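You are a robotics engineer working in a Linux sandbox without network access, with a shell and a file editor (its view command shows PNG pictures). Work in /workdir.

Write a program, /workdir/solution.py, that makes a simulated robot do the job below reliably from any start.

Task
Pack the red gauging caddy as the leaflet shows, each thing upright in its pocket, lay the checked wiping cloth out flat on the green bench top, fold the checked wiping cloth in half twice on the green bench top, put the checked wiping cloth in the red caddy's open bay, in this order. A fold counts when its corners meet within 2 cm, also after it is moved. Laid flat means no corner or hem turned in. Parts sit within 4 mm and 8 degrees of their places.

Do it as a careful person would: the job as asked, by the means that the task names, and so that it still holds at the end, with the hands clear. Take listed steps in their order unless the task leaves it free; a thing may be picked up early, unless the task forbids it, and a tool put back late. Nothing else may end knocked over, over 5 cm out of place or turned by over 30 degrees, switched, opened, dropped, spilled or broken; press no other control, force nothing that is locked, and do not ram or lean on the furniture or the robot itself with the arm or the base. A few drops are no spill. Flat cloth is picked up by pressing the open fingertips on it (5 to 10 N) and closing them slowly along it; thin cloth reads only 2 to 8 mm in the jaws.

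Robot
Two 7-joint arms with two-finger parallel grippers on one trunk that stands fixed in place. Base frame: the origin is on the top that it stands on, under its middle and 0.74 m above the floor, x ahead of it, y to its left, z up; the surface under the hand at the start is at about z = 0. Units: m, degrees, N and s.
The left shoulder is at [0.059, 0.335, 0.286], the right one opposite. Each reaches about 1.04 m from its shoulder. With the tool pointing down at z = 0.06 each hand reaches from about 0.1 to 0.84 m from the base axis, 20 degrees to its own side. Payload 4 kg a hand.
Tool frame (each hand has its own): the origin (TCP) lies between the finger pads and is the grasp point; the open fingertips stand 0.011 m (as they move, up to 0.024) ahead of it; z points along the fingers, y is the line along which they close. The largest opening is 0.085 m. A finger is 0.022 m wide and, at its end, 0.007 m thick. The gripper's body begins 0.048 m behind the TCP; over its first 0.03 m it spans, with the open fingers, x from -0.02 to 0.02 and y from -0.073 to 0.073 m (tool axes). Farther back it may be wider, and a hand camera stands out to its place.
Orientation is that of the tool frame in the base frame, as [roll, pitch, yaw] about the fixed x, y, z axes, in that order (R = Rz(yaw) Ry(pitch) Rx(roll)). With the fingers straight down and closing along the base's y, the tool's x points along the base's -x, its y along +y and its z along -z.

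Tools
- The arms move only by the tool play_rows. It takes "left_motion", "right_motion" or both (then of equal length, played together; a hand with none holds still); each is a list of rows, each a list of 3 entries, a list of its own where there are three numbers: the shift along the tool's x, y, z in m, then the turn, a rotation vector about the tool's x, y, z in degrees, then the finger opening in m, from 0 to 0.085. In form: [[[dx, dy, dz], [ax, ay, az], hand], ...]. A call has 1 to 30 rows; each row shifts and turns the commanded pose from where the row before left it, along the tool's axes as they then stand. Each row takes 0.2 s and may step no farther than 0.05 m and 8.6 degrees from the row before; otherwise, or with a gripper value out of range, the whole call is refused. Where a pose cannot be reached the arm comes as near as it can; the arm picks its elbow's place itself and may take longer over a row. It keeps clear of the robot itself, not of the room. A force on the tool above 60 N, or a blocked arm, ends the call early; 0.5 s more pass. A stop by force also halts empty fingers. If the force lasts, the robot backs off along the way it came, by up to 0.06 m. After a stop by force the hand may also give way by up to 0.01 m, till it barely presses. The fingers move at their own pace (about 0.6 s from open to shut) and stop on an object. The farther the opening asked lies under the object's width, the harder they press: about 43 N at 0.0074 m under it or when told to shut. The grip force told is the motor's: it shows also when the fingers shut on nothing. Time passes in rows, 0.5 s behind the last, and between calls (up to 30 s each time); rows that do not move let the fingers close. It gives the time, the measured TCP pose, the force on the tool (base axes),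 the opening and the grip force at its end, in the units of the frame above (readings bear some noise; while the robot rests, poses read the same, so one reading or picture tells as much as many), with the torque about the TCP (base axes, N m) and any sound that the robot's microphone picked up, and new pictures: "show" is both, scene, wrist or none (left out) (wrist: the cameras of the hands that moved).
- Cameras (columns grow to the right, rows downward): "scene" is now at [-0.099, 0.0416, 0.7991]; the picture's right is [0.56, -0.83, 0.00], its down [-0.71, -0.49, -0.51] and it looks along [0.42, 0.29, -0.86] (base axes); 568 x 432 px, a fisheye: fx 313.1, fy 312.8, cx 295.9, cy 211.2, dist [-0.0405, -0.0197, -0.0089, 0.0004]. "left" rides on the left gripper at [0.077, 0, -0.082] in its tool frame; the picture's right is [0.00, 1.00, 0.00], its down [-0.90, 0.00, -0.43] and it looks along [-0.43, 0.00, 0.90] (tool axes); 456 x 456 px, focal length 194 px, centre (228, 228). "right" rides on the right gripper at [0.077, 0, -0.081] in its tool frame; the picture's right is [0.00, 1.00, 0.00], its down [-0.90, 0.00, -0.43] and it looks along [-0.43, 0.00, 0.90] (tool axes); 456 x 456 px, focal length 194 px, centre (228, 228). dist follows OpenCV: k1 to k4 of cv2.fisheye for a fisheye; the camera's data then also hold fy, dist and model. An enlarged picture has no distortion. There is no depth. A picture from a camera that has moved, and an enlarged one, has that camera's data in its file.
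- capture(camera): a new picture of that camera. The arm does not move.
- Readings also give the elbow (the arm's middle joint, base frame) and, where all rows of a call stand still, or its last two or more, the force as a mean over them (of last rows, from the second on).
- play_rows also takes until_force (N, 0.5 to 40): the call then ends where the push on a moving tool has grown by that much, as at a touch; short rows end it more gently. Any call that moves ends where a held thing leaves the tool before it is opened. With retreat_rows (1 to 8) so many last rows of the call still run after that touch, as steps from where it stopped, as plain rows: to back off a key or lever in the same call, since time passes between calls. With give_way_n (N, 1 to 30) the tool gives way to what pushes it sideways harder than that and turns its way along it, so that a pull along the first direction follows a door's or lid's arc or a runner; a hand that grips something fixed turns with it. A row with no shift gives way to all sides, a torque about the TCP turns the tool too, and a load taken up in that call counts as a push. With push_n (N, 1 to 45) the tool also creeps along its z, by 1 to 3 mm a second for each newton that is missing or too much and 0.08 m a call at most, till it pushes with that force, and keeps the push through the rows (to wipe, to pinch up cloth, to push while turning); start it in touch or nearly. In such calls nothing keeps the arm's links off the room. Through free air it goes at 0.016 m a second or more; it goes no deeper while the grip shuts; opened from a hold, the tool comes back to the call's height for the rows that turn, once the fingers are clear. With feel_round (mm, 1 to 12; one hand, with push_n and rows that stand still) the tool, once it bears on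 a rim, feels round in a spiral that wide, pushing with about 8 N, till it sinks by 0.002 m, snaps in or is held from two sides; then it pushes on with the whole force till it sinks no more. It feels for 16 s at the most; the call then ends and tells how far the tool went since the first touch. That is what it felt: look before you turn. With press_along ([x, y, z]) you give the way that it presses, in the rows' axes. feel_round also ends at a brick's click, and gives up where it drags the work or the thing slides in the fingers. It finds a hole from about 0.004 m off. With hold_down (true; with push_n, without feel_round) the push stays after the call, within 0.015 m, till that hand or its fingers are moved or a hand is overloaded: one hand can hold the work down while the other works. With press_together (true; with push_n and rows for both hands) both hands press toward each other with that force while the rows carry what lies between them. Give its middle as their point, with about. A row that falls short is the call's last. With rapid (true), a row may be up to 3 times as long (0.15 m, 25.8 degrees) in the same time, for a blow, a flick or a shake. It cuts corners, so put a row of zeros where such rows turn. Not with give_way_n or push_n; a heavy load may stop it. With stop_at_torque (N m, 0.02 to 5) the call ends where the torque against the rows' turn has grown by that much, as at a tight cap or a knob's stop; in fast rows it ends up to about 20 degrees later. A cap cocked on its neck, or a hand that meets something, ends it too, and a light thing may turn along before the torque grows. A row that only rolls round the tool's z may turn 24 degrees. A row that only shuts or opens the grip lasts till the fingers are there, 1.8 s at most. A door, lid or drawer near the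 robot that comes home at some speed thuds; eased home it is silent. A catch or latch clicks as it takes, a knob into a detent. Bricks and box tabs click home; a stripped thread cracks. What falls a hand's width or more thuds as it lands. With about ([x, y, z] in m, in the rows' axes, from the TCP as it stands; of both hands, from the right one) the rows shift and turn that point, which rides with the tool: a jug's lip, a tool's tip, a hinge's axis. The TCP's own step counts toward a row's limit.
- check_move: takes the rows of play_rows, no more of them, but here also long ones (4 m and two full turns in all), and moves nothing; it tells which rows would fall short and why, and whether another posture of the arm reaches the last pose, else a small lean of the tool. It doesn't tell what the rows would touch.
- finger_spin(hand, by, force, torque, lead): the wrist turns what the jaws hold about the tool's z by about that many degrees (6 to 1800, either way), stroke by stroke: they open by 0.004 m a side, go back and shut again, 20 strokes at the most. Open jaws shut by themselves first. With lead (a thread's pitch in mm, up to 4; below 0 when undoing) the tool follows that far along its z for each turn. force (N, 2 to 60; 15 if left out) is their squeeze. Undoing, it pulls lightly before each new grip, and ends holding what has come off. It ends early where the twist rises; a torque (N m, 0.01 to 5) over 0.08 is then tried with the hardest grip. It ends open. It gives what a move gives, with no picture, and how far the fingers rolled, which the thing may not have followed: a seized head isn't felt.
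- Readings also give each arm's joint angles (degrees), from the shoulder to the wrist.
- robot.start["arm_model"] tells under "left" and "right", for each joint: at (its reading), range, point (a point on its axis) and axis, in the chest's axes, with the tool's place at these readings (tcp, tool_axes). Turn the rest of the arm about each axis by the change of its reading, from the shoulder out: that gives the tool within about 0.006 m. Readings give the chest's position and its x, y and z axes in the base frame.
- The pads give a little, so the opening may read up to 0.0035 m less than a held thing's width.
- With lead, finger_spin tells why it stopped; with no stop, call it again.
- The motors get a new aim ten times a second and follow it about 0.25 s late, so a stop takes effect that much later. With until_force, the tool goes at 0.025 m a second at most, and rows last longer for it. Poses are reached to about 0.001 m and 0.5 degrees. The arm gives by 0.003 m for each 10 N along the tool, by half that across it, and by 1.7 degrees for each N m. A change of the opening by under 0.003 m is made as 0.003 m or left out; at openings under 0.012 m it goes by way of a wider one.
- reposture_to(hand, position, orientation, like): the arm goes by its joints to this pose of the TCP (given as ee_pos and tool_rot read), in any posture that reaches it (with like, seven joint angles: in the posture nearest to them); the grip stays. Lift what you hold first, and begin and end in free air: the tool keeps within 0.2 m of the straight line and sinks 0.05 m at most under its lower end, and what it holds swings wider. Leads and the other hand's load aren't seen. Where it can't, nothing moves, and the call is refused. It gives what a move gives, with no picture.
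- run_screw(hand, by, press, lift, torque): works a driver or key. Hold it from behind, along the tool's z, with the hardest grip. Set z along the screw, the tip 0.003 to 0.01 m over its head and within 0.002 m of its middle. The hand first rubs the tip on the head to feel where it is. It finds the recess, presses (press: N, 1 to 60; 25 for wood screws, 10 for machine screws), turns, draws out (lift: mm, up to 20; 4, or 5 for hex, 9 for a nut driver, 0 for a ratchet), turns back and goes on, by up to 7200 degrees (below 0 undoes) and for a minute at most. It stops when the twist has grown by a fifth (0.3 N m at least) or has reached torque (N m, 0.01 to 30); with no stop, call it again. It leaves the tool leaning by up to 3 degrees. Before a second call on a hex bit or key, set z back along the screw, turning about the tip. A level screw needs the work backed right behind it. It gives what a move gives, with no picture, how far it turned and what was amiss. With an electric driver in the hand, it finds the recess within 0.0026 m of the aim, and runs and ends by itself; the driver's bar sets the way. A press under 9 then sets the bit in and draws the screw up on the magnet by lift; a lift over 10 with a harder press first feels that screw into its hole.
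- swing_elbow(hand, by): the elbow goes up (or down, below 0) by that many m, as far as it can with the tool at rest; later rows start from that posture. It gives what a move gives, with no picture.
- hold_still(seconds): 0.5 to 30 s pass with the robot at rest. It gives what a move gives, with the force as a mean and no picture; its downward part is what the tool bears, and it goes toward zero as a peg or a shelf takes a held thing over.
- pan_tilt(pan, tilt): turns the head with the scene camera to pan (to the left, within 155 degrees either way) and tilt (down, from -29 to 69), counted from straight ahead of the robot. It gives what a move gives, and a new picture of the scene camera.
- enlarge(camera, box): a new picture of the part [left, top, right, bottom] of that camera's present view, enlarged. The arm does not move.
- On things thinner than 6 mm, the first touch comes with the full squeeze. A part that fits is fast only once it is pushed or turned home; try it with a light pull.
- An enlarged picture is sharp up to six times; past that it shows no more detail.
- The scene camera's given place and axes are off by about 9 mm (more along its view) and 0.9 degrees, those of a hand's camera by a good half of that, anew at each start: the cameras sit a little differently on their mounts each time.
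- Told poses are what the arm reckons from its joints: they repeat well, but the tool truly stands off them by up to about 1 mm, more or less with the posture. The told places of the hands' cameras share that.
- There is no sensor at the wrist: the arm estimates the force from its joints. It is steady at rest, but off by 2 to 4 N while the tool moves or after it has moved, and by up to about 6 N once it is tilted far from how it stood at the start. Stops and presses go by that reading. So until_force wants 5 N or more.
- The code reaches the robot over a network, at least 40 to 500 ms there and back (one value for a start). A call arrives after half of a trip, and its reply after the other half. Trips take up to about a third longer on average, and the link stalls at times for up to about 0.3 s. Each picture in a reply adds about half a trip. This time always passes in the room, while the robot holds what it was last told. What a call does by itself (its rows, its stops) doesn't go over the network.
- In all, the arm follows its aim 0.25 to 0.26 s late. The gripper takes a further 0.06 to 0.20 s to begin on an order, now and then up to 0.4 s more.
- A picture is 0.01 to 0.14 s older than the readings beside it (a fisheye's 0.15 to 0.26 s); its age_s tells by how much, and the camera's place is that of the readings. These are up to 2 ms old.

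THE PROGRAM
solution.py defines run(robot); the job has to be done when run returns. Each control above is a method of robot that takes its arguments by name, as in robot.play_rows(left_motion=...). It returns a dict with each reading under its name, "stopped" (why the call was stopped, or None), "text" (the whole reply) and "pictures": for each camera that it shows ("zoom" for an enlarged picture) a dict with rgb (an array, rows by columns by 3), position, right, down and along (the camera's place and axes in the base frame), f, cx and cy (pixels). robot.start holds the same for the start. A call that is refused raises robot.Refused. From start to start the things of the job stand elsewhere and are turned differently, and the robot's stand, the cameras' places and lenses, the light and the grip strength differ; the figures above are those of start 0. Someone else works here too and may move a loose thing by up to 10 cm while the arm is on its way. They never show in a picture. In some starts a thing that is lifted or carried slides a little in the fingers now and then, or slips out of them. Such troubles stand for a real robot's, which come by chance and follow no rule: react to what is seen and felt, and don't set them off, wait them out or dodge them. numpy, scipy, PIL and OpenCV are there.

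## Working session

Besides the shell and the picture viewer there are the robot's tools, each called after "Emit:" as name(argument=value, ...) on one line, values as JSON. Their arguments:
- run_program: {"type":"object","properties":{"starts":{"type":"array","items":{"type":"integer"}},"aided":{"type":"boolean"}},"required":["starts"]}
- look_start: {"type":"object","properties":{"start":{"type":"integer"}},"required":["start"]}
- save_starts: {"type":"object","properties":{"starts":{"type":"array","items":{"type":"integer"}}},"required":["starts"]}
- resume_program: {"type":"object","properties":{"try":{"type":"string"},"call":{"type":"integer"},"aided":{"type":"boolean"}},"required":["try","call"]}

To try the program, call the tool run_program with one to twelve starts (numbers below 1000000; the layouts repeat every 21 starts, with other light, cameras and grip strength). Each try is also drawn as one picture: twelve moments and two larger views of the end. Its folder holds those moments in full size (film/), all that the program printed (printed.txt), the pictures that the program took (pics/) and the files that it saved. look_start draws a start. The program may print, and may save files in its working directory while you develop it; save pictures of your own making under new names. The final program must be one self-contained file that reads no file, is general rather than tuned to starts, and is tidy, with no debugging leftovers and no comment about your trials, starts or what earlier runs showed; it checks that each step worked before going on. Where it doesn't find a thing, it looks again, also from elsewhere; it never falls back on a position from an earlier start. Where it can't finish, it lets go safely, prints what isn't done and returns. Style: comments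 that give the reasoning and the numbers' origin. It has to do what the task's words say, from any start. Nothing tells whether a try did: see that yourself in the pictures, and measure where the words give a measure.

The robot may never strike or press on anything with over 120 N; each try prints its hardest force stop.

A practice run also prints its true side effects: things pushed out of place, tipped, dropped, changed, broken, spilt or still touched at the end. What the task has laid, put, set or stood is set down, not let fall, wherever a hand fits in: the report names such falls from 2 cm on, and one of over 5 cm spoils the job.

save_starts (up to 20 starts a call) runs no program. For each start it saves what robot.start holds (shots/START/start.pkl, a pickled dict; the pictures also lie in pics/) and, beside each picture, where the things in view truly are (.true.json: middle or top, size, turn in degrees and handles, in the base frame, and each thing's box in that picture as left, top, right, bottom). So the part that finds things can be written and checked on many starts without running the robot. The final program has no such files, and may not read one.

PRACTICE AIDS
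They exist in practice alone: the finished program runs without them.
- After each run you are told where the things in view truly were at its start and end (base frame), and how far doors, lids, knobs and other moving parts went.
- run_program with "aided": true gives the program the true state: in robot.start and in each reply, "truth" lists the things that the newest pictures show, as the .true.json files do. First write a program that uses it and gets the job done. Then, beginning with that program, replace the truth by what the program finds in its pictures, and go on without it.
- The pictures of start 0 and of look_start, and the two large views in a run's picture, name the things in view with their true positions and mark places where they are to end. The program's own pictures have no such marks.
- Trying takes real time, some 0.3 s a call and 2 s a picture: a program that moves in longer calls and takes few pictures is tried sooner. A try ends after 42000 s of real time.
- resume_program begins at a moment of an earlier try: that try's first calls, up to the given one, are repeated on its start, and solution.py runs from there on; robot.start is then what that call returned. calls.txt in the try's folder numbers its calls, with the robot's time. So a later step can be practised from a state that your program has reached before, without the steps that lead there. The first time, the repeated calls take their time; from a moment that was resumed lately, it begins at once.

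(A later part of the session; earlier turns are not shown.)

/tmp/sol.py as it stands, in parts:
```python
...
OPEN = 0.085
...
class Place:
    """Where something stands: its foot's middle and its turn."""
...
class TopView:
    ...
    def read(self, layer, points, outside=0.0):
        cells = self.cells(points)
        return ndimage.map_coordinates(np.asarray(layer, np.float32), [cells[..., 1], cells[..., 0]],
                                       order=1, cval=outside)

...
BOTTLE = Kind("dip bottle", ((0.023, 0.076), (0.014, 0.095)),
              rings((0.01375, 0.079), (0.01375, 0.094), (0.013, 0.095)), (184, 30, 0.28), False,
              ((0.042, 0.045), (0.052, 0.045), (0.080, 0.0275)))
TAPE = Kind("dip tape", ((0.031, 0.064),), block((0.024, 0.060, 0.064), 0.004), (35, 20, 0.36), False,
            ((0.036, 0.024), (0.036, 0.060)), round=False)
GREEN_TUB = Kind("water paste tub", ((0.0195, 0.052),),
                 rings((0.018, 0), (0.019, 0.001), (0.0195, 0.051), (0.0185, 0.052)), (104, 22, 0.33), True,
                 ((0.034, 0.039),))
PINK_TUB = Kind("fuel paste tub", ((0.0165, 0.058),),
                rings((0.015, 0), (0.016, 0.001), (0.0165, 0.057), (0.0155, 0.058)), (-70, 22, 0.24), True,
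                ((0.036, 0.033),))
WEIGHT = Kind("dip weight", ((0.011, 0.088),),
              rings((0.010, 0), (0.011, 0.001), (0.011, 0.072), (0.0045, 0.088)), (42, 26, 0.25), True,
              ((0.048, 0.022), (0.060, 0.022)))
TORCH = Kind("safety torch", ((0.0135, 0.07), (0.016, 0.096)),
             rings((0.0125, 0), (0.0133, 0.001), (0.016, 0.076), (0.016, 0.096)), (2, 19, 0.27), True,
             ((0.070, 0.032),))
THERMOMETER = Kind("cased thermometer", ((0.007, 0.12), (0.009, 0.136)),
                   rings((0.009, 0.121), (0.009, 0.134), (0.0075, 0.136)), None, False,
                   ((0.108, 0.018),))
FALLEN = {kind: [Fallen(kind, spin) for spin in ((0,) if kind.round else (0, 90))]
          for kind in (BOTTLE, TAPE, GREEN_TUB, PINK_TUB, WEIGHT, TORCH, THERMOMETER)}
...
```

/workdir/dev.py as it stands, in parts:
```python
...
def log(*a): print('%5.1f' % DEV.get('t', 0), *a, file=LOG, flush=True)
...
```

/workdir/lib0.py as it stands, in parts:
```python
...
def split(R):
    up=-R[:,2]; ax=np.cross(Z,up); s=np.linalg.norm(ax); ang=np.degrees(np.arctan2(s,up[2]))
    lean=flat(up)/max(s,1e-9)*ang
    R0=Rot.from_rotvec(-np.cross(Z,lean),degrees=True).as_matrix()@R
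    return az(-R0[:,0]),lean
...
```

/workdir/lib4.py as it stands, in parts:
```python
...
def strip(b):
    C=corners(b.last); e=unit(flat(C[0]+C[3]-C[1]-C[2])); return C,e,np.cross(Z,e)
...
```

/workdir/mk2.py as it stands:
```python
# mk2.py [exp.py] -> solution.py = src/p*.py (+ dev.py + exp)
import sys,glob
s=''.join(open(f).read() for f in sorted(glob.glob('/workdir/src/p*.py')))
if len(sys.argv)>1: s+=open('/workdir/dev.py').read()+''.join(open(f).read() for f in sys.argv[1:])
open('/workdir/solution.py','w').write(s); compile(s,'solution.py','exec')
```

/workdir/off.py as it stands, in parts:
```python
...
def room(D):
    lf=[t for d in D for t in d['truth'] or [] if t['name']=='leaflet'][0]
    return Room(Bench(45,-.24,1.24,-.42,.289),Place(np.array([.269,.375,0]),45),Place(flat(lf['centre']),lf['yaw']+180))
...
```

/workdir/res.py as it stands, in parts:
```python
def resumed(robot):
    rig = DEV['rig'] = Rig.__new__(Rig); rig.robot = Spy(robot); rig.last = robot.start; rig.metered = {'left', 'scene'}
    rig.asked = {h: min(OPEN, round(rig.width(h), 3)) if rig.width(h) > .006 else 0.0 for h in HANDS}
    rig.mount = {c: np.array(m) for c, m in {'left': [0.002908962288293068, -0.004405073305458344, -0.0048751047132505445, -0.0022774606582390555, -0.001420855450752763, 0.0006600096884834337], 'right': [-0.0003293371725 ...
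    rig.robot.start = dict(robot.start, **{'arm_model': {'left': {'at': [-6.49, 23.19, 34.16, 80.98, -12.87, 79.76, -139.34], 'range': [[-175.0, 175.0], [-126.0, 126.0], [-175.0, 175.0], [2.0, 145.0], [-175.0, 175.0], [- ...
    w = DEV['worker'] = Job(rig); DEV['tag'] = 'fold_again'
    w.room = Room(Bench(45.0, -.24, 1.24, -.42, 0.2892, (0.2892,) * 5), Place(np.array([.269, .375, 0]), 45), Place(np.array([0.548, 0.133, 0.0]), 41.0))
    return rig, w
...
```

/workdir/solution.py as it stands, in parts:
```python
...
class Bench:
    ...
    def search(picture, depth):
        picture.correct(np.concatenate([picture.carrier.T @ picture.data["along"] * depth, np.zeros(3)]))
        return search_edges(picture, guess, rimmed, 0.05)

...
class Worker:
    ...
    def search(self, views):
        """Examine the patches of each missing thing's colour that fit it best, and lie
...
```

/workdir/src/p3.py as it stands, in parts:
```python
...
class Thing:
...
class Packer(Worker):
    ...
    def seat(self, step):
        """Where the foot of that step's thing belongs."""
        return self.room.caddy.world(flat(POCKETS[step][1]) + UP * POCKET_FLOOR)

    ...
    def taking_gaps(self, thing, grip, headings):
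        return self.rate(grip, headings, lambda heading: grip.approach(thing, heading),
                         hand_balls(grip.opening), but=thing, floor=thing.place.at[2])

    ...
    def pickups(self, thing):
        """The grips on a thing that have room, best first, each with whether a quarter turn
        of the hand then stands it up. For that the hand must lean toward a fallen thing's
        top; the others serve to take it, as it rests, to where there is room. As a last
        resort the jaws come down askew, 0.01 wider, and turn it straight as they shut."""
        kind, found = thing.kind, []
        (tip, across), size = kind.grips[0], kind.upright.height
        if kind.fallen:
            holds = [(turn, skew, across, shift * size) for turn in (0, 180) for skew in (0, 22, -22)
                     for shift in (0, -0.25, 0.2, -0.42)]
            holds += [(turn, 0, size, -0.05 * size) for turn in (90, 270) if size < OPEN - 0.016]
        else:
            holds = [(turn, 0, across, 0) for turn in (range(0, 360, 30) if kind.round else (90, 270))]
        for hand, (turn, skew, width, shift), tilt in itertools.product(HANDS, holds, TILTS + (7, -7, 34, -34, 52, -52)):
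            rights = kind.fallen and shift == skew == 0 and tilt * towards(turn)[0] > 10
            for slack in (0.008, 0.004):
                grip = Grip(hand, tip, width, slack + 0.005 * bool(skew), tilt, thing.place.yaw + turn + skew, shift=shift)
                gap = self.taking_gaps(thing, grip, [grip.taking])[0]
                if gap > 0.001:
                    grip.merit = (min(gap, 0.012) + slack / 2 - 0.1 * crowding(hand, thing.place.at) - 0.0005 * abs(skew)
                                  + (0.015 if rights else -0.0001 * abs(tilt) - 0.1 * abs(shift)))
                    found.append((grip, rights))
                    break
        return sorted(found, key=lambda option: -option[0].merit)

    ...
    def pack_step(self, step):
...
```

```bash
cd /workdir; python - <<'E'
p='src/p3.py'; s=open(p).read()
s=s.replace('''                gap = self.taking_gaps(thing, grip, [grip.taking])[0]
                if gap > 0.001:
                    grip.merit''','''                gap = self.taking_gaps(thing, grip, [grip.taking])[0]
                if gap > 0.001 and grip.opening <= OPEN:
                    grip.merit''')
open(p,'w').write(s)
E
python mkres.py 062_start207; cat > e27.py <<'E'
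def run(robot):
    rig, w = resumed(robot); DEV['tag'] = 'pack'
    try:
        w.room.holder = np.array([.117, -.018, 0])
        w.room.things = [Thing(BOTTLE, Place(w.seat(0), 45), True), Thing(TAPE, Place(np.array([.125, .218, 0]), 89)), Thing(GREEN_TUB, Place(np.array([.137, .08, 0]))), Thing(PINK_TUB, Place(np.array([.235, .012, 0]))),
            Thing(WEIGHT, Place(np.array([.058, .053, 0]))), Thing(TORCH, Place(np.array([.219, .145, 0]))), Thing(THERMOMETER, Place(np.array([.117, -.018, .004]))), Thing(FALLEN[BOTTLE][0], Place(np.array([.0269, .2411, 0]), 66))]
        w.pack_step(1); log('DONE')
    except Exception: log(traceback.format_exc())
E
python mk2.py devc.py res.py e27.py; grep -n Room res.py | cut -c1-250
```

```text
8:    w.room = Room(Bench(45.0, -.24, 1.24, -.42, 0.289, (0.289,) * 5), Place(np.array([.269, .375, 0]), 45), Place(np.array([0.472, 0.167, 0.0]), 47.0))
```

Emit:
resume_program(try="062_start207", call=85, aided=true)

```text
start 207: the program ran to its end; ended at 346 s after 99 calls; force stops 0; side effects: none; picture: runs/063_start207/film.png
truly, at the start (base frame, m): dip bottle middle [0.041, 0.16, 0.048], turned 38.0 degrees; dip bottle middle [0.192, -0.09, 0.048], turned 118.0 degrees; dip tape middle [0.125, 0.218, 0.032], turned 89.0 degrees; water paste tub middle [0.137, 0.08, 0.026], turned 14.0 degrees; fuel paste tub middle [0.235, 0.012, 0.029], turned -79.0 degrees; dip weight middle [0.058, 0.053, 0.044], turned 1.0 degrees; safety torch middle [0.219, 0.145, 0.048], turned 135.0 degrees; cased thermometer middle [0.117, -0.018, 0.072], turned -135.0 degrees; checked wiping cloth middle [0.558, 0.614, 0.004], its own corners [[0.515, 0.654, 0.002], [0.345, 0.554, 0.014], [0.649, 0.605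, 0.002], [0.767, 0.662, 0.001]], 70% lying open; green bench top top [0.403, 0.304, 0.0], turned -135.0 degrees; red caddy's open bay top [0.218, 0.425, 0.004], turned -135.0 degrees; leaflet middle [0.472, 0.167, 0.133], turned -133.0 degrees; gauging caddy middle [0.269, 0.375, 0.019], turned -135.0 degrees
truly, at the end (base frame, m): dip bottle middle [0.368, 0.284, 0.056], turned -25.0 degrees; dip bottle middle [0.411, 0.327, 0.056], turned -167.0 degrees; dip tape middle [0.125, 0.218, 0.032], turned 89.0 degrees; water paste tub middle [0.137, 0.08, 0.026], turned 14.0 degrees; fuel paste tub middle [0.235, 0.012, 0.029], turned -79.0 degrees; dip weight middle [0.058, 0.053, 0.044], turned 1.0 degrees; safety torch middle [0.219, 0.145, 0.048], turned 135.0 degrees; cased thermometer middle [0.117, -0.018, 0.072], turned -135.0 degrees; checked wiping cloth middle [0.558, 0.614, 0.004], its own corners [[0.515, 0.654, 0.002], [0.345, 0.554, 0.014], [0.649, 0.605, 0.002], [0.767, 0.662, 0.001]], 70% lying open; green bench top top [0.403, 0.304, 0.0], turned -135.0 degrees; red caddy's open bay top [0.218, 0.425, 0.004], turned -135.0 degrees; leaflet middle [0.472, 0.167, 0.133], turned -133.0 degrees; gauging caddy middle [0.269, 0.375, 0.019], turned -135.0 degrees
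```

```bash
cd /workdir; grep -v "TRUE bottle" runs/063_start207/log.txt | cut -c1-170; grep -n "spine \* 0.0025" src/p6.py; grep -n "skew" src/p3.py
```

```text
  0.0 plan 1 [] -> [None None]
  0.0 make_way dip bottle/F0 (26.9,241.1,0.0 y66.0)
129.4    SHORT left 78.7,-110.0,-21.1 [-175.4, -36.4, -89.4, 83.4, -36.5, 94.3, 32.5]
136.2    untwist left [-176.  -36.  -87.   80.  -37.   98.   32.] > [-62.  20.  -2.  73.   1.  88.  -0.] True
137.3    check ['row 7, 8, 9, 10, 11, 14, 15 (row 7: joint 1 at its end (1 is at the shoulder); short by 0.023 m and 5.0 degr
137.3    check ['row 7, 8, 9, 10, 11 (row 7: joint 1 at its end (1 is at the shoulder); short by 0.023 m and 5.0 degrees; ano
137.3    check ['row 7, 8, 9, 10, 11, 12, 13, 14 (row 7: joint 1 at its end (1 is at the shoulder); short by 0.044 m and 10.0
137.3    check ['row 7, 8, 9, 10, 11, 12, 13, 14 (row 7: joint 1 at its end (1 is at the shoulder); short by 0.044 m and 10.0
161.1    #15 left  13.1,214.9,33.6 w 45.6 F [-0.8 -0.6 -1.2] stopped in row 2 (left hand): the held thing left the tool; the comman
162.9 take <dip bottle 26.9,241.1,0.0> G(left tip9 sl13 tilt-28 44>0 m-0.2) -> True
174.7    #19 left  151.2,-155.4,38.9 w 45.2 F [0.9 0.2 0.9] stopped in row 6 (left hand): the force on the tool changed by as much
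175.8    #20 left  151.6,-155.6,37.2 w 45.2 F [0.9 1.  1.6] stopped in row 1 (left hand): the force on the tool changed by as much
179.3 set_down 150.8,-155.1,33.2 heading 128 lean 28 [ -89.  -58. -126.   55.  -42.  111.    3.]
187.4    SHORT left 83.0,-115.0,-22.8 [-175.6, -38.0, -88.1, 82.9, -38.3, 96.4, 41.4]
194.1    untwist left [-176.  -32.  -94.   80.  -33.   96.   35.] > [-62.  20.  -1.  73.   0.  88.   0.] True
199.9    strays #33 tle/F0 0.962 y126 | bottle 0.472 y0 | tle/F0 0.260 y146 | bottle 0.116 y0
203.1    strays #36 tle/F0 0.947 y128 | bottle 0.355 y0 | tle/F0 0.208 y150 | bottle 0.080 y0
203.1 examine dip bottle 126.9,-138.9,0.0 True dip bottle/F0 (134.8,-126.6,0.0 y128.0) err 1.8,5.6,0.0 tilt 90 yaw 38.0
203.1 relocate <dip bottle 26.9,241.1,0.0> G(left tip9 sl13 tilt-28 44>0 m-0.2) [150.8,-155.1,33.2 [..]] 126.9,-138.9,0.0 -> True
203.1 plan 1 [] -> [None None]
203.1 make_way dip bottle/F0 (134.8,-126.6,0.0 y128.0)
226.5 take <dip bottle 134.8,-126.6,0.0> G(left tip9 sl8 tilt0 128>0 m14.2) -> True
234.8    #48 left  275.0,-106.4,30.6 w 45.6 F [-1.2  0.7  2.6] stopped in row 6 (left hand): the force on the tool changed by as much
238.3 set_down 274.8,-106.6,30.6 heading 150 lean 0 [ 43.  35. -33.  89.  20.  62. -51.]
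250.4    strays #55 tle/F0 0.924 y148 | bottle 0.449 y0 | tle/F0 0.204 y168 | bottle 0.101 y0
253.5    strays #58 tle/F0 0.909 y148 | bottle 0.352 y0 | tle/F0 0.226 y170 | bottle 0.076 y0
253.5 examine dip bottle 274.8,-106.6,0.0 True dip bottle/F0 (274.4,-106.9,0.0 y148.0) err -3.5,3.6,0.0 tilt 90 yaw 59.0
253.5 relocate <dip bottle 134.8,-126.6,0.0> G(left tip9 sl8 tilt0 128>0 m14.2) [274.8,-106.6,30.6 [..]] 274.8,-106.6,0.0 -> True
253.5 plan 1 [] -> [None None]
253.5 make_way dip bottle/F0 (274.4,-106.9,0.0 y148.0)
280.1 take <dip bottle 274.4,-106.9,0.0> G(left tip9 sl8 tilt-15 328>0 m31.0) -> True
292.6    #70 left  205.9,-242.7,59.1 w 44.9 F [-1.6  0.7 -1.4] stopped in row 6 (left hand): the force on the tool changed by as much
296.2 set_down 206.0,-242.0,55.3 heading 150 lean 75 [  91.   49.  -20.  108.  103.   84. -152.]
310.6    strays #77 bottle 0.981 y0 | tle/F0 0.448 y-122
313.3    strays #80 bottle 0.975 y0 | tle/F0 0.503 y-146
313.3 examine dip bottle 214.4,-246.9,0.0 True dip bottle (217.9,-239.9,0.0 y0.0) err 1.9,7.1,-0.5 tilt 0 yaw -176.0
313.3 relocate <dip bottle 274.4,-106.9,0.0> G(left tip9 sl8 tilt-15 328>0 m31.0) [206.0,-242.0,55.3 [..]] 214.4,-246.9,0.0 -> True
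313.3 plan 1 [] -> [<dip bottle 217.9,-239.9,0.0> G(right tip42 sl7 tilt-15 225>15 m12.7)]
316.9 confirm True err before 1.9,7.1 after 0.3,7.5
325.9 take <dip bottle 216.3,-239.5,0.0> G(right tip42 sl7 tilt-15 225>15 m12.7) -> True
333.2 locate_caddy (269.0,375.0,0.0 y45.0) 1 0.015 -> [(268.5,368.9,0.0 y45.0) 0.3317]
333.2   held w 45.6 aim 364.6,277.6,73.9
336.7    #94 right  365.0,278.1,99.2 w 45.6 F [ 0.9 -1.9  0.6] stopped in row 2 (right hand): the force on the tool changed by as muc
342.9    #95 right feel 359.3,281.2,73.3 w 45.6 F [ 0.5 -3.2  1. ] stopped in row 3 (right hand): it sank and bears again, or is held fro
342.9 put_in G(right tip42 sl7 tilt-15 225>15 m12.7) 1 -> True
346.0 is_seated right 1 -> True
346.0 DONE
222:        end = lying - spine * 0.0025 - inward * (SIDE - length(start - lying) + 0.001)
717:        resort the jaws come down askew, 0.01 wider, and turn it straight as they shut."""
721:            holds = [(turn, skew, across, shift * size) for turn in (0, 180) for skew in (0, 22, -22)
726:        for hand, (turn, skew, width, shift), tilt in itertools.product(HANDS, holds, TILTS + (7, -7, 34, -34, 52, -52)):
727:            rights = kind.fallen and shift == skew == 0 and tilt * towards(turn)[0] > 10
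729:                grip = Grip(hand, tip, width, slack + 0.005 * bool(skew), tilt, thing.place.yaw + turn + skew, shift=shift)
732:                    grip.merit = (min(gap, 0.012) + slack / 2 - 0.1 * crowding(hand, thing.place.at) - 0.0005 * abs(skew)
```

```bash
cd /workdir; cp -r src src_063; sed -n 160,400p src/p2.py
```

```text
def patch(xs, ys, z, count=8):
    """A grid of points on a level rectangle."""
    return np.array([[x, y, z] for x in np.linspace(*xs, count) for y in np.linspace(*ys, count)])


def find_caddy(view):
    """The caddy from its red bay and the dark block of pockets beside it."""
    red = view.coloured(-32, 20, 0.35)
    dark = view.seen & ~red & ~view.bench() & (view.light < -0.35)
    marks = [(red, patch((-0.09, 0.09), (-0.015, 0.16), 0.02)),
             (dark, patch((-0.092, 0.092), (-0.163, -0.031), BLOCK_TOP))]
    starts = [Place(view.points(bay.mean(0)) - yawed(yaw) @ BAY_MIDDLE, yaw)
              for bay in view.blobs(view.opened(red, 0.03), 0.006)[:3] for yaw in range(0, 360, 30)]
    place, score = fit_marks(view, marks, starts)
    return place if score > 0.6 else None


def find_leaflet(view, bench):
    """The leaflet from the edges of its paper against the bench top. Behind it
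    is a wall of the same shade, so the rest of its outline tells nothing."""
    paper = (view.seen & view.silhouette(bench.corners(0.02)) & (view.green < 0.06)
             & (view.light > -0.25) & (np.hypot(view.green, view.warm) < 0.16))
    paper = view.opened(view.closed(view.opened(paper, 0.008), 0.02), 0.04)
    rim = view.grown(paper, 0.012) & view.grown(view.bench() & ~paper, 0.012)
    near, far = LEAFLET[:3], LEAFLET[3:]
    edges = [np.linspace(near[0], far[0], 36)]
    for foot, top, back in (near, far):
        edges += [np.linspace(foot, (foot + top) / 2, 12), np.linspace(foot, back, 12)]
    # Any corner of the paper may be a corner of the sheet's foot.
    starts = [Place(corner - yawed(bench.yaw + turn) @ foot, bench.yaw + turn)
              for blob in view.blobs(paper, 0.02)
              for corner in view.points(cv2.approxPolyDP(blob, 0.012 / view.cell, True)[:, 0])
              for foot in (near[0], far[0]) for turn in range(-40, 41, 8)]
    place, score = fit_marks(view, [(rim, np.vstack(edges))], starts)
    return place if score > 0.3 else None


def hub_agreement(view, kind, place):
    """How much darker the tape's face is just inside its hub than just outside, 0 to 1."""
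    faces = [[place.world(kind.laid(np.roll(rings((HUB_RADIUS + step, x)), 1, 1) + UP * HUB_HEIGHT))
              for step in (-0.002, 0.002)] for x in (-0.012, 0.012)]
    within, around = min(faces, key=lambda face: length(face[0].mean(0) - view.eye))
    dark = view.warm < 0.2
    return max(0.0, view.read(dark, within).mean() - view.read(dark, around).mean())


def stem_agreement(view, kind, place):
    """For a fallen thing that is known by its cap: how much more the rest of it stands
    out from the ground on either side, just inside its outline, than that ground does."""
    radius, top = kind.upright.tiers[0]
    axis = place.world(kind.laid(np.outer(np.linspace(0.05, 0.75, 12) * top, UP)))
    aside = unit(np.cross(axis[-1] - axis[0], axis[0] - view.eye))
    offsets = np.append(radius * np.array([0.3, 0.6, 0.8, 0.95]), radius + np.array([0.001, 0.003, 0.006]))
    points = axis + np.multiply.outer([offsets, -offsets], aside)[:, :, None]
    shades = np.array([view.read(layer, points) for layer in (view.light, view.warm, view.green)])
    light, warm, green = shades - np.median(shades[:, :, 4:], axis=(2, 3), keepdims=True)
    oddness = np.minimum(np.maximum(-light / 0.7, np.hypot(green, warm) / 0.12), 1)
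    return oddness[:, :4].mean() - oddness[:, 4:].mean()


def sightings(view, kind, foot=0.0, hidden_below=0.0):
    """All places where something of this kind seems to be, with its foot at that
    height, each with its overlap, best first."""
    white = (view.light > 0.08) & (np.hypot(view.green, view.warm) < 0.09) | (view.rgb.min(-1) > 248)
    white = view.opened(view.seen & white, 0.012)
    if kind.colour is None:
        mask = white
    else:
        # The caddy's red blurs into other hues at its edges.
        mask = view.coloured(*kind.colour) & ~view.grown(view.opened(view.coloured(-32, 12, 0.4), 0.002), 0.004)
        mask = view.closed(mask, 0.004) if kind.banded else view.opened(mask, 0.002)

    def joined(pairs, gap):
        return [hull(np.vstack([one, other])) for one, other in pairs
                if np.linalg.norm(one[:, None] - other[None], axis=2).min() * view.cell < gap]

    blobs = [hull(blob) for blob in view.blobs(mask, 0.00006)[:12]]
    if kind.banded:
        blobs += joined(itertools.combinations(blobs[:6], 2), 0.07)
    if kind.upright is TORCH:
        # Its lens may glare so that the thin rim round it is lost.
        blobs += joined(itertools.product(blobs, view.blobs(white, 0.0003)[:20]), 0.008)
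    points = kind.painted.copy()
    points[:, 2] = np.maximum(points[:, 2], hidden_below - foot)
    middle = (points.min(0) + points.max(0)) / 2
    found = []
    for blob in blobs:
        ray = view.points((blob.min(0) + blob.max(0)) / 2) - view.eye
        at = flat(view.eye + ray * (foot + middle[2] - view.eye[2]) / ray[2]) + UP * foot

        def starts(yaws):
            return [Place(at - yawed(yaw) @ flat(middle), yaw) for yaw in yaws]

        if kind.fallen and kind.upright in (BOTTLE, THERMOMETER):
            start = max(starts(range(0, 360, 2)), key=lambda place: stem_agreement(view, kind, place))
            place, share = fit_outline(view, blob, points, start, False, 0.0007)
            fits = [(place, share * np.clip(stem_agreement(view, kind, start) / 0.3, 0, 1))]
        else:
            yaws = (0,) if kind.round else range(0, 360 if kind.fallen else 180, 45)
            fits = [fit_outline(view, blob, points, start, not kind.round, 0.0007) for start in starts(yaws)]
        if kind.upright is TAPE:
            fits = [(place, share + 0.1 * hub_agreement(view, kind, place)) for place, share in fits]
        found.append(max(fits, key=lambda fit: fit[1]))
    return sorted(found, key=lambda fit: -fit[1])


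# ---------------------------------------------------------------- the pockets as a gauge

def caddy_edges(filled, with_rim):
    """Points on the edges of the pockets from `filled` on, and on the block's
    border; their normals toward the lighter or redder side; which are border."""
    rows = []

    def rectangle(middle, size, border, sides):
        for side in sides:
            normal = towards(side)
            reach, half = abs(normal[:2]) @ size / 2, abs(normal[1::-1]) @ size / 2 - 0.004
            for shift in np.arange(-half, half, 0.004):
                rows.append((flat(middle) + normal * reach + left_of(normal) * shift, normal, border))

    for kind, middle, width in POCKETS[filled:]:
        if kind.round:
            for angle in np.linspace(0, 360, int(width * 1200), endpoint=False):
                rows.append((flat(middle) + towards(angle) * width / 2, towards(angle), False))
        else:
            rectangle(middle, (width, SLOT_LENGTH), False, (0, 90, 180, 270))
    if with_rim:
        rectangle(BLOCK_MIDDLE, (0.194, 0.142), True, (0, 90, 180, 270))
    points, normals, border = map(np.array, zip(*rows))
    return points + UP * BLOCK_TOP, normals, border


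def edge_layers(rgb):
    """What rises across a pocket's edge (lightness) and the border (redness)."""
    logs = np.log(rgb + 5)
    return logs.mean(-1), (logs[..., 0] - logs[..., 1]) / 2


def search_edges(picture, caddy, edges, span):
    """The place within `span` and 6 degrees where most edges rise as they should,
    and the share that do."""
    points, normals, border = edges
    view = TopView(picture, caddy.world(BLOCK_MIDDLE), 0.14 + span, 0.001, BLOCK_TOP)
    slopes = []
    for layer in edge_layers(view.rgb):
        slope = np.array([ndimage.gaussian_filter(layer, 1.5, order) for order in ((0, 1), (1, 0))])
        slopes.append(slope / np.hypot(np.hypot(*slope), 0.03) * view.seen)
    reach, best = int(span / view.cell), (caddy, -np.inf)
    for turn in np.arange(-6, 6.1, 1.5):
        place = caddy.moved([0, 0, turn])
        corners = np.round(view.cells(place.world(points))).astype(int) - reach
        total = sum(np.tensordot(normal[:2], slopes[int(b)][:, y:y + 2 * reach + 1, x:x + 2 * reach + 1], 1)
                    for (x, y), normal, b in zip(corners, normals @ yawed(place.yaw).T, border))
        y, x = np.unravel_index(total.argmax(), total.shape)
        if total.max() > best[1]:
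            best = (place.moved(np.array([x - reach, y - reach]) * view.cell), total.max())
    return best[0], best[1] / len(points)


def snap_edges(picture, caddy, edges, reach):
    """The pixels where the edges truly lie, and which of them were found."""
    points, normals, border = edges
    steps = np.arange(-reach - 0.001, reach + 0.001, 0.0002)
    pixels = picture.pixel(caddy.world(points[:, None] + normals[:, None] * steps[:, None]))
    light, red = (ndimage.map_coordinates(layer, [pixels[..., 1], pixels[..., 0]], order=1, cval=np.nan)
                  for layer in edge_layers(picture.rgb))
    rise = ndimage.gaussian_filter1d(np.where(border[:, None], red, light), 2, order=1)[:, 5:-5]
    peak = np.nan_to_num(rise).argmax(1)
    found = (np.nan_to_num(rise).max(1) > 0.01) & (peak > 0) & (peak < rise.shape[1] - 1)
    # From the bay's side the block's flank shows, as dark as its top.
    found &= ~(border & (normals[:, 1] > 0.5) & (caddy.local(picture.eye)[1] > points[:, 1]))
    return pixels[np.arange(len(peak)), peak + 5][found], found


def edge_errors(picture, caddy, edges, snapped):
    """How far each found edge lies beside the model's, in units of its scatter."""
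    pixels, found = snapped
    off = caddy.local(picture.on_level(pixels, BLOCK_TOP)) - edges[0][found]
    return (off * edges[1][found]).sum(1) / (0.0018 * (picture.eye[2] - BLOCK_TOP))


def softened(errors):
    """Errors whose squares grow only slowly for a wrong edge."""
    return np.sign(errors) * np.sqrt(np.log1p(errors ** 2))


def locate_caddy(picture, guess, filled, span):
    """The caddy's place in one picture, and the share of its edges that agree."""
    edges = caddy_edges(filled, True)
    caddy, _ = search_edges(picture, guess, edges, span)
    for reach in (0.003, 0.0015):
        snapped = snap_edges(picture, caddy, edges, reach)
        if snapped[1].sum() < 20:
            return guess, 0.0
        fit = least_squares(lambda x: softened(edge_errors(picture, caddy.moved(x), edges, snapped)),
                            np.zeros(3), x_scale=[1, 1, 500])
        caddy = caddy.moved(fit.x)
    return caddy, (abs(fit.fun) < 1.3).sum() / len(edges[0])


def calibrate(pictures, guess, mount_scatter, caddy_known=False):
    """A camera's mount error, the caddy's place and the share of edges that agree,
    from pictures of the empty pockets. Seen with the hand turned different ways,
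    the mount's error turns along while the caddy stays."""
    edges, rimmed = caddy_edges(0, False), caddy_edges(0, True)

    def search(picture, depth):
        picture.correct(np.concatenate([picture.carrier.T @ picture.data["along"] * depth, np.zeros(3)]))
        return search_edges(picture, guess, rimmed, 0.05)

    # An error along the view changes the scale, which a plain search cannot bridge.
    depth = max(np.arange(-0.018, 0.019, 0.006), key=lambda d: search(pictures[0], d)[1])
    places = [search(picture, depth)[0] for picture in pictures]
    # The unknowns count in units of their scatter. Each picture has a small error
    # of its own, since the tool stands up to 1 mm off its told pose.
    scatter = np.concatenate([[1e-5, 1e-5, 1e-3] if caddy_known else [0.05, 0.05, 10], mount_scatter]
                             + [[0.0006] * 3 + [0.0015] * 3] * len(pictures))

    def errors(scaled, snaps, soften):
        unknown = scaled * scatter
        parts = [scaled]
        for picture, snapped, own in zip(pictures, snaps, unknown[9:].reshape(-1, 6)):
            picture.correct(unknown[3:9] + own)
            parts.append(soften(edge_errors(picture, guess.moved(unknown[:3]), edges, snapped)) / 2)
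        return np.concatenate(parts)

    scaled = np.zeros(len(scatter))
    for reach, soften in ((0.003, np.asarray), (0.003, softened), (0.0015, softened)):
        snaps = [snap_edges(picture, place, edges, reach) for picture, place in zip(pictures, places)]
        scaled = least_squares(errors, scaled, args=(snaps, soften), max_nfev=15).x
        agreeing = (abs(errors(scaled, snaps, np.asarray)[len(scaled):]) < 1).sum()
        places = [guess.moved((scaled * scatter)[:3])] * len(pictures)
    return (scaled * scatter)[3:9], places[0], agreeing / len(edges[0]) / len(pictures)
```

```bash
cd /workdir; python mk2.py; cat > lint.py <<'E'
import ast,re,collections
s=open('solution.py').read(); t=ast.parse(s)
words=collections.Counter(re.findall(r'[A-Za-z_]\w*',re.sub(r'""".*?"""|#.*','',s,flags=re.S*0)))
names=[n.id for n in ast.walk(t) if isinstance(n,ast.Name) and isinstance(n.ctx,ast.Load)]+[n.attr for n in ast.walk(t) if isinstance(n,ast.Attribute) and isinstance(n.ctx,ast.Load)]
used=set(names)
for n in ast.walk(t):
    if isinstance(n,(ast.FunctionDef,ast.ClassDef)) and n.name not in used and not n.name.startswith('__'): print('unused def',n.name)
    if isinstance(n,ast.FunctionDef):
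        loads={m.id for m in ast.walk(n) if isinstance(m,ast.Name) and isinstance(m.ctx,ast.Load)}
        for m in ast.walk(n):
            if isinstance(m,ast.Name) and isinstance(m.ctx,ast.Store) and m.id not in loads and m.id!='_': print('unused local',n.name,m.id)
        for a in n.args.args:
            if a.arg not in loads and a.arg!='self': print('unused arg',n.name,a.arg)
for n in t.body:
    if isinstance(n,ast.Assign):
        for m in ast.walk(n):
            if isinstance(m,ast.Name) and isinstance(m.ctx,ast.Store) and m.id not in used: print('unused const',m.id)
import builtins
defined=set(dir(builtins))|{n.name for n in ast.walk(t) if isinstance(n,(ast.FunctionDef,ast.ClassDef))}|{n.id for n in ast.walk(t) if isinstance(n,ast.Name) and isinstance(n.ctx,ast.Store)}|{a.arg for a in ast.walk(t) if isinstance(a,ast.arg)}|{(a.asname or a.name) for a in ast.walk(t) if isinstance(a,ast.alias)}|{n.name for n in ast.walk(t) if isinstance(n,ast.ExceptHandler)}
print('undefined',{n.id for n in ast.walk(t) if isinstance(n,ast.Name)}-defined)
L=s.split('\n'); print(len(L),'lines; >120:',[(i+1,len(l)) for i,l in enumerate(L) if len(l)>120])
print([l.strip() for l in L if re.search(r'\b(start \d|trial|batch|run \d|tried|earlier|log\(|open\(|debug|TODO)',l)])
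E
python lint.py
```

```text
unused def run
undefined set()
2487 lines; >120: [(453, 121), (1420, 123), (1621, 121), (1624, 123), (1627, 121), (1658, 122), (1663, 127), (1665, 121), (1702, 121), (2051, 121), (2070, 122), (2079, 130), (2099, 123), (2234, 124), (2354, 121), (2435, 122)]
['red, green, blue = np.moveaxis(np.log(rgb), -1, 0)', 'logs = np.log(rgb + 5)', 'was, tried = self.last_seen.get(kind, self.patches()[0]), []', 'if len(tried) < 4 and all(length(point - other) > 0.06 for other in tried):', 'tried.append(point)', '"""From over the measured thing to its pocket. False where it must be tried anew."""']
```

```bash
cd /workdir; python mk2.py; python lint.py; for n in 453 1420 1621 1624 1627 1658 1663 1665 1702 2051 2070 2079 2099 2234 2354 2435; do sed -n ${n}p solution.py; done; wc -l solution.py; ls src
```

```text
unused def run
undefined set()
2487 lines; >120: [(453, 121), (1420, 123), (1621, 121), (1624, 123), (1627, 121), (1658, 122), (1663, 127), (1665, 121), (1702, 121), (2051, 121), (2070, 122), (2079, 130), (2099, 123), (2234, 124), (2354, 121), (2435, 122)]
['red, green, blue = np.moveaxis(np.log(rgb), -1, 0)', 'logs = np.log(rgb + 5)', 'was, tried = self.last_seen.get(kind, self.patches()[0]), []', 'if len(tried) < 4 and all(length(point - other) > 0.06 for other in tried):', 'tried.append(point)', '"""From over the measured thing to its pocket. False where it must be tried anew."""']
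                for joints, (at, turned) in zip(between, [self.pose_at(hand, q) for q in between[:-1]] + [(point, rot)]):
            cost = (0.002 * rank + 0.0001 * abs(tilt) + 0.002 * self.is_parked(hand) + 0.1 * crowding(hand, thing.place.at)
        for hand, (turn, skew, width, shift), tilt in itertools.product(HANDS, holds, TILTS + (7, -7, 34, -34, 52, -52)):
                grip = Grip(hand, tip, width, slack + 0.005 * bool(skew), tilt, thing.place.yaw + turn + skew, shift=shift)
                    grip.merit = (min(gap, 0.012) + slack / 2 - 0.1 * crowding(hand, thing.place.at) - 0.0005 * abs(skew)
            if twist < (100 if rights else 140) and all(in_reach(hand, at + UP * up, turned) for up in (0, CARRY_HEIGHT)):
            if self.room.clearance([goal[0]], goal[1][None], np.vstack([balls, hand_balls(OPEN)]), but=thing, floor=0) < 0.008:
            if kind.fallen and not rights and self.taking_gaps(Thing(kind, place), following, [place.yaw + 180]) < 0.008:
                gap = room.clearance([at for at, _, _ in way], np.array([rot] * len(way)), hand_balls(0), **beside).min()
        gaps = self.room.clearance([point + outward * opening / 2 + UP * 0.02] * 2, rots, hand_balls(opening), floor=0.0)
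        rig.move("left", [(point + UP * 0.06 + unit(flap.home - flap.tip) * 0.012 + long * 0.005, None, None)], step=0.02)
        gaps = self.room.clearance([goal + UP * 0.032] * len(leans), np.array([attitude(heading + turn, lean) for lean in leans]),
        begin, end = (fingers_at(point + UP * height, rot) for point in (start, flap.tip + outward * (flap.reach + 0.012)))
        view = TopView(rig.look_closely("right", rig.look("right"), flat(point) + rings((0.11, 0))), ridge.at, 0.13, 0.0005)
        rig.move("left", [(grip, rot, opening)] * 3 + [(outside, rot, None), (outside + UP * 0.1, rot, None)], step=0.02)
                                                 + [patch((x, x), (-0.08, 0.1), CADDY_SIZE[2], 20) for x in (-0.1, 0.1)]))
2486 solution.py
p0.py
p1.py
p2.py
p3.py
p4.py
p5.py
p6.py
p9.py
```

```bash
cd /workdir; grep -n '.\{121,\}' src/*.py | cut -c1-20; echo; for f in src/*.py; do grep -n -B2 -A3 '.\{121,\}' $f | sed "s|^|$f:|"; done
```

```text
src/p1.py:116:      
src/p3.py:525:      
src/p3.py:726:      
src/p3.py:729:      
src/p3.py:732:      
src/p3.py:763:      
src/p3.py:768:      
src/p3.py:770:      
src/p3.py:807:      
src/p5.py:87:       
src/p5.py:106:      
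src/p5.py:115:      
src/p5.py:135:      
src/p6.py:80:       
src/p6.py:200:      
src/p6.py:281:      

src/p1.py:114-            between = np.linspace(self.joints(hand), like, parts + 1)[1:]
src/p1.py:115-            try:
src/p1.py:116:                for joints, (at, turned) in zip(between, [self.pose_at(hand, q) for q in between[:-1]] + [(point, rot)]):
src/p1.py:117-                    self.last = self.robot.reposture_to(
src/p1.py:118-                        hand=hand, position=at.tolist(), like=joints.tolist(),
src/p1.py:119-                        orientation=Rotation.from_matrix(turned).as_euler("xyz", degrees=True).tolist())
src/p3.py:523-            turns = [np.array([wrist_turn(hand, at, heading) for heading in headings])
src/p3.py:524-                     for at, headings in ((thing.place.at, takes), (seat, puts))]
src/p3.py:525:            cost = (0.002 * rank + 0.0001 * abs(tilt) + 0.002 * self.is_parked(hand) + 0.1 * crowding(hand, thing.place.at)
src/p3.py:526-                    + 0.00001 * (abs(turns[0][:, None] - turns[1][None]) + abs(turns[0][:, None] - 180)))
src/p3.py:527-            for slack in (0.007, 0.004) if put.max() > 0 else ():
src/p3.py:528-                gaps = np.minimum(self.taking_gaps(thing, Grip(hand, tip, width, slack, tilt), takes)[:, None], put)
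src/p3.py:--
src/p3.py:724-        else:
src/p3.py:725-            holds = [(turn, 0, across, 0) for turn in (range(0, 360, 30) if kind.round else (90, 270))]
src/p3.py:726:        for hand, (turn, skew, width, shift), tilt in itertools.product(HANDS, holds, TILTS + (7, -7, 34, -34, 52, -52)):
src/p3.py:727-            rights = kind.fallen and shift == skew == 0 and tilt * towards(turn)[0] > 10
src/p3.py:728-            for slack in (0.008, 0.004):
src/p3.py:729:                grip = Grip(hand, tip, width, slack + 0.005 * bool(skew), tilt, thing.place.yaw + turn + skew, shift=shift)
src/p3.py:730-                gap = self.taking_gaps(thing, grip, [grip.taking])[0]
src/p3.py:731-                if gap > 0.001 and grip.opening <= OPEN:
src/p3.py:732:                    grip.merit = (min(gap, 0.012) + slack / 2 - 0.1 * crowding(hand, thing.place.at) - 0.0005 * abs(skew)
src/p3.py:733-                                  + (0.015 if rights else -0.0001 * abs(tilt) - 0.1 * abs(shift)))
src/p3.py:734-                    found.append((grip, rights))
src/p3.py:735-                    break
src/p3.py:--
src/p3.py:761-            at, turned = spot + yawed(yaw) @ point, yawed(yaw) @ rot
src/p3.py:762-            twist = abs(wrist_turn(hand, at, heading_and_lean(turned)[0]) - 180)
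src/p3.py:763:            if twist < (100 if rights else 140) and all(in_reach(hand, at + UP * up, turned) for up in (0, CARRY_HEIGHT)):
src/p3.py:764-                found.append((merit - 0.0002 * twist - 0.5 * crowding(hand, at), (at, turned), Place(spot, yaw)))
src/p3.py:765-        balls, following = grip.loaded_balls(thing), Grip(hand, *kind.grips[0], 0.008, -15)
src/p3.py:766-
src/p3.py:767-        def has_room(goal, place):
src/p3.py:768:            if self.room.clearance([goal[0]], goal[1][None], np.vstack([balls, hand_balls(OPEN)]), but=thing, floor=0) < 0.008:
src/p3.py:769-                return False
src/p3.py:770:            if kind.fallen and not rights and self.taking_gaps(Thing(kind, place), following, [place.yaw + 180]) < 0.008:
src/p3.py:771-                return False
src/p3.py:772-            way = self.carrying(thing, grip, (start[0] + UP * CARRY_HEIGHT, start[1]), goal)
src/p3.py:773-            points, rots = (np.array([station[part] for station in way]) for part in (0, 1))
src/p3.py:--
src/p3.py:805-                way = [(fingers_at(tip, rot), rot, 0.0)
src/p3.py:806-                       for tip in (start + UP * 0.13, start + UP * 0.03, start, start + push / 2, start + push)]
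src/p3.py:807:                gap = room.clearance([at for at, _, _ in way], np.array([rot] * len(way)), hand_balls(0), **beside).min()
src/p3.py:808-                if gap > 0.001 and 30 < wrist_turn(hand, start, place.yaw + turn) < 330 and all(
src/p3.py:809-                        in_reach(hand, at, rot) for at, _, _ in way):
src/p3.py:810-                    options.append((min(gap, 0.006) + min(ahead, 0.005) + 0.5 * gain - 0.0001 * abs(tilt)
src/p5.py:85-        heading = heading_across(point, outward, wrist_turn("left", point, heading_and_lean(rig.pose("left")[1])[0]))
src/p5.py:86-        rots = np.array([attitude(heading + turn, -outward * lean) for turn in (0, 180)])
src/p5.py:87:        gaps = self.room.clearance([point + outward * opening / 2 + UP * 0.02] * 2, rots, hand_balls(opening), floor=0.0)
src/p5.py:88-        rot = rots[np.minimum(gaps, 0.008).argmax()]
src/p5.py:89-        self.land("left", point + outward * first / 2, rot, first)
src/p5.py:90-        level = rig.pose("left")[0][2] - fingertip(first)
src/p5.py:--
src/p5.py:104-        heading = heading_across(point, short, 180 - turn / 2)
src/p5.py:105-        self.pinch("left", point, attitude(heading), opening)
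src/p5.py:106:        rig.move("left", [(point + UP * 0.06 + unit(flap.home - flap.tip) * 0.012 + long * 0.005, None, None)], step=0.02)
src/p5.py:107-        if not ONE_RIDGE[0] < rig.width("left") < ONE_RIDGE[1]:
src/p5.py:108-            rig.move("left", [(point + UP * 0.03, None, None)], step=0.02)
src/p5.py:109-            return self.unpinch("left")
src/p5.py:--
src/p5.py:113-        # The camera ends on the leaflet's side, and the hand leans away from it if need be.
src/p5.py:114-        leans = np.outer(np.arange(0, 16, 3), towards(heading + turn))
src/p5.py:115:        gaps = self.room.clearance([goal + UP * 0.032] * len(leans), np.array([attitude(heading + turn, lean) for lean in leans]),
src/p5.py:116-                                   hand_balls(0.04), floor=0.0)
src/p5.py:117-        lean, way = leans[np.minimum(gaps, 0.004).argmax()], []
src/p5.py:118-        for share in np.linspace(0.2, 1, 9):
src/p5.py:--
src/p5.py:133-            start, height = flap.tip + unit(flap.hems.sum(0)) * 0.02 + outward * max(0, flap.reach / 2 - 0.065), 0.008
src/p5.py:134-        rot = attitude(heading_across(start, outward))
src/p5.py:135:        begin, end = (fingers_at(point + UP * height, rot) for point in (start, flap.tip + outward * (flap.reach + 0.012)))
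src/p5.py:136-        self.travel("left", begin + UP * 0.04, rot, 0.0)
src/p5.py:137-        self.rig.move("left", [(begin, rot, None)])
src/p5.py:138-        self.rig.move("left", [(end, rot, None), (end + UP * 0.04, rot, None)], step=0.015)
src/p6.py:78-        point, rot = rig.pose("right")
src/p6.py:79-        ridge = Place(middle.world(middle.local(point + rot[:, 2] * fingertip(0)) * [0, 1, 0]), middle.yaw)
src/p6.py:80:        view = TopView(rig.look_closely("right", rig.look("right"), flat(point) + rings((0.11, 0))), ridge.at, 0.13, 0.0005)
src/p6.py:81-        for side, usual in ((1, 0.013), (-1, 0.02)):
src/p6.py:82-            checks = patch((0.004, 0.045), (side * 0.04, side * 0.1), 0, 20)
src/p6.py:83-            half, agreement = match_checks(view, Place(ridge.world([0, -side * usual, 0]), ridge.yaw), checks, sides)
src/p6.py:--
src/p6.py:198-        if TWO_LAYERS < rig.width("left") < 0.015:
src/p6.py:199-            return heading
src/p6.py:200:        rig.move("left", [(grip, rot, opening)] * 3 + [(outside, rot, None), (outside + UP * 0.1, rot, None)], step=0.02)
src/p6.py:201-        return None
src/p6.py:202-
src/p6.py:203-    def fold_again(self, view, yaw):
src/p6.py:--
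src/p6.py:279-        floor = caddy.world(BAY_MIDDLE + patch((-0.095, 0.095), (-0.095, 0.095), 0.015, 40))
src/p6.py:280-        rim = caddy.world(BAY_MIDDLE + np.vstack([patch((-0.1, 0.1), (0.1, 0.1), CADDY_SIZE[2], 20)]
src/p6.py:281:                                                 + [patch((x, x), (-0.08, 0.1), CADDY_SIZE[2], 20) for x in (-0.1, 0.1)]))
src/p6.py:282-        return view.read(cloth, floor).mean() * 0.19 ** 2 > 0.8 * (SIDE / 2) ** 2 and view.read(cloth, rim).mean() < 0.2
```

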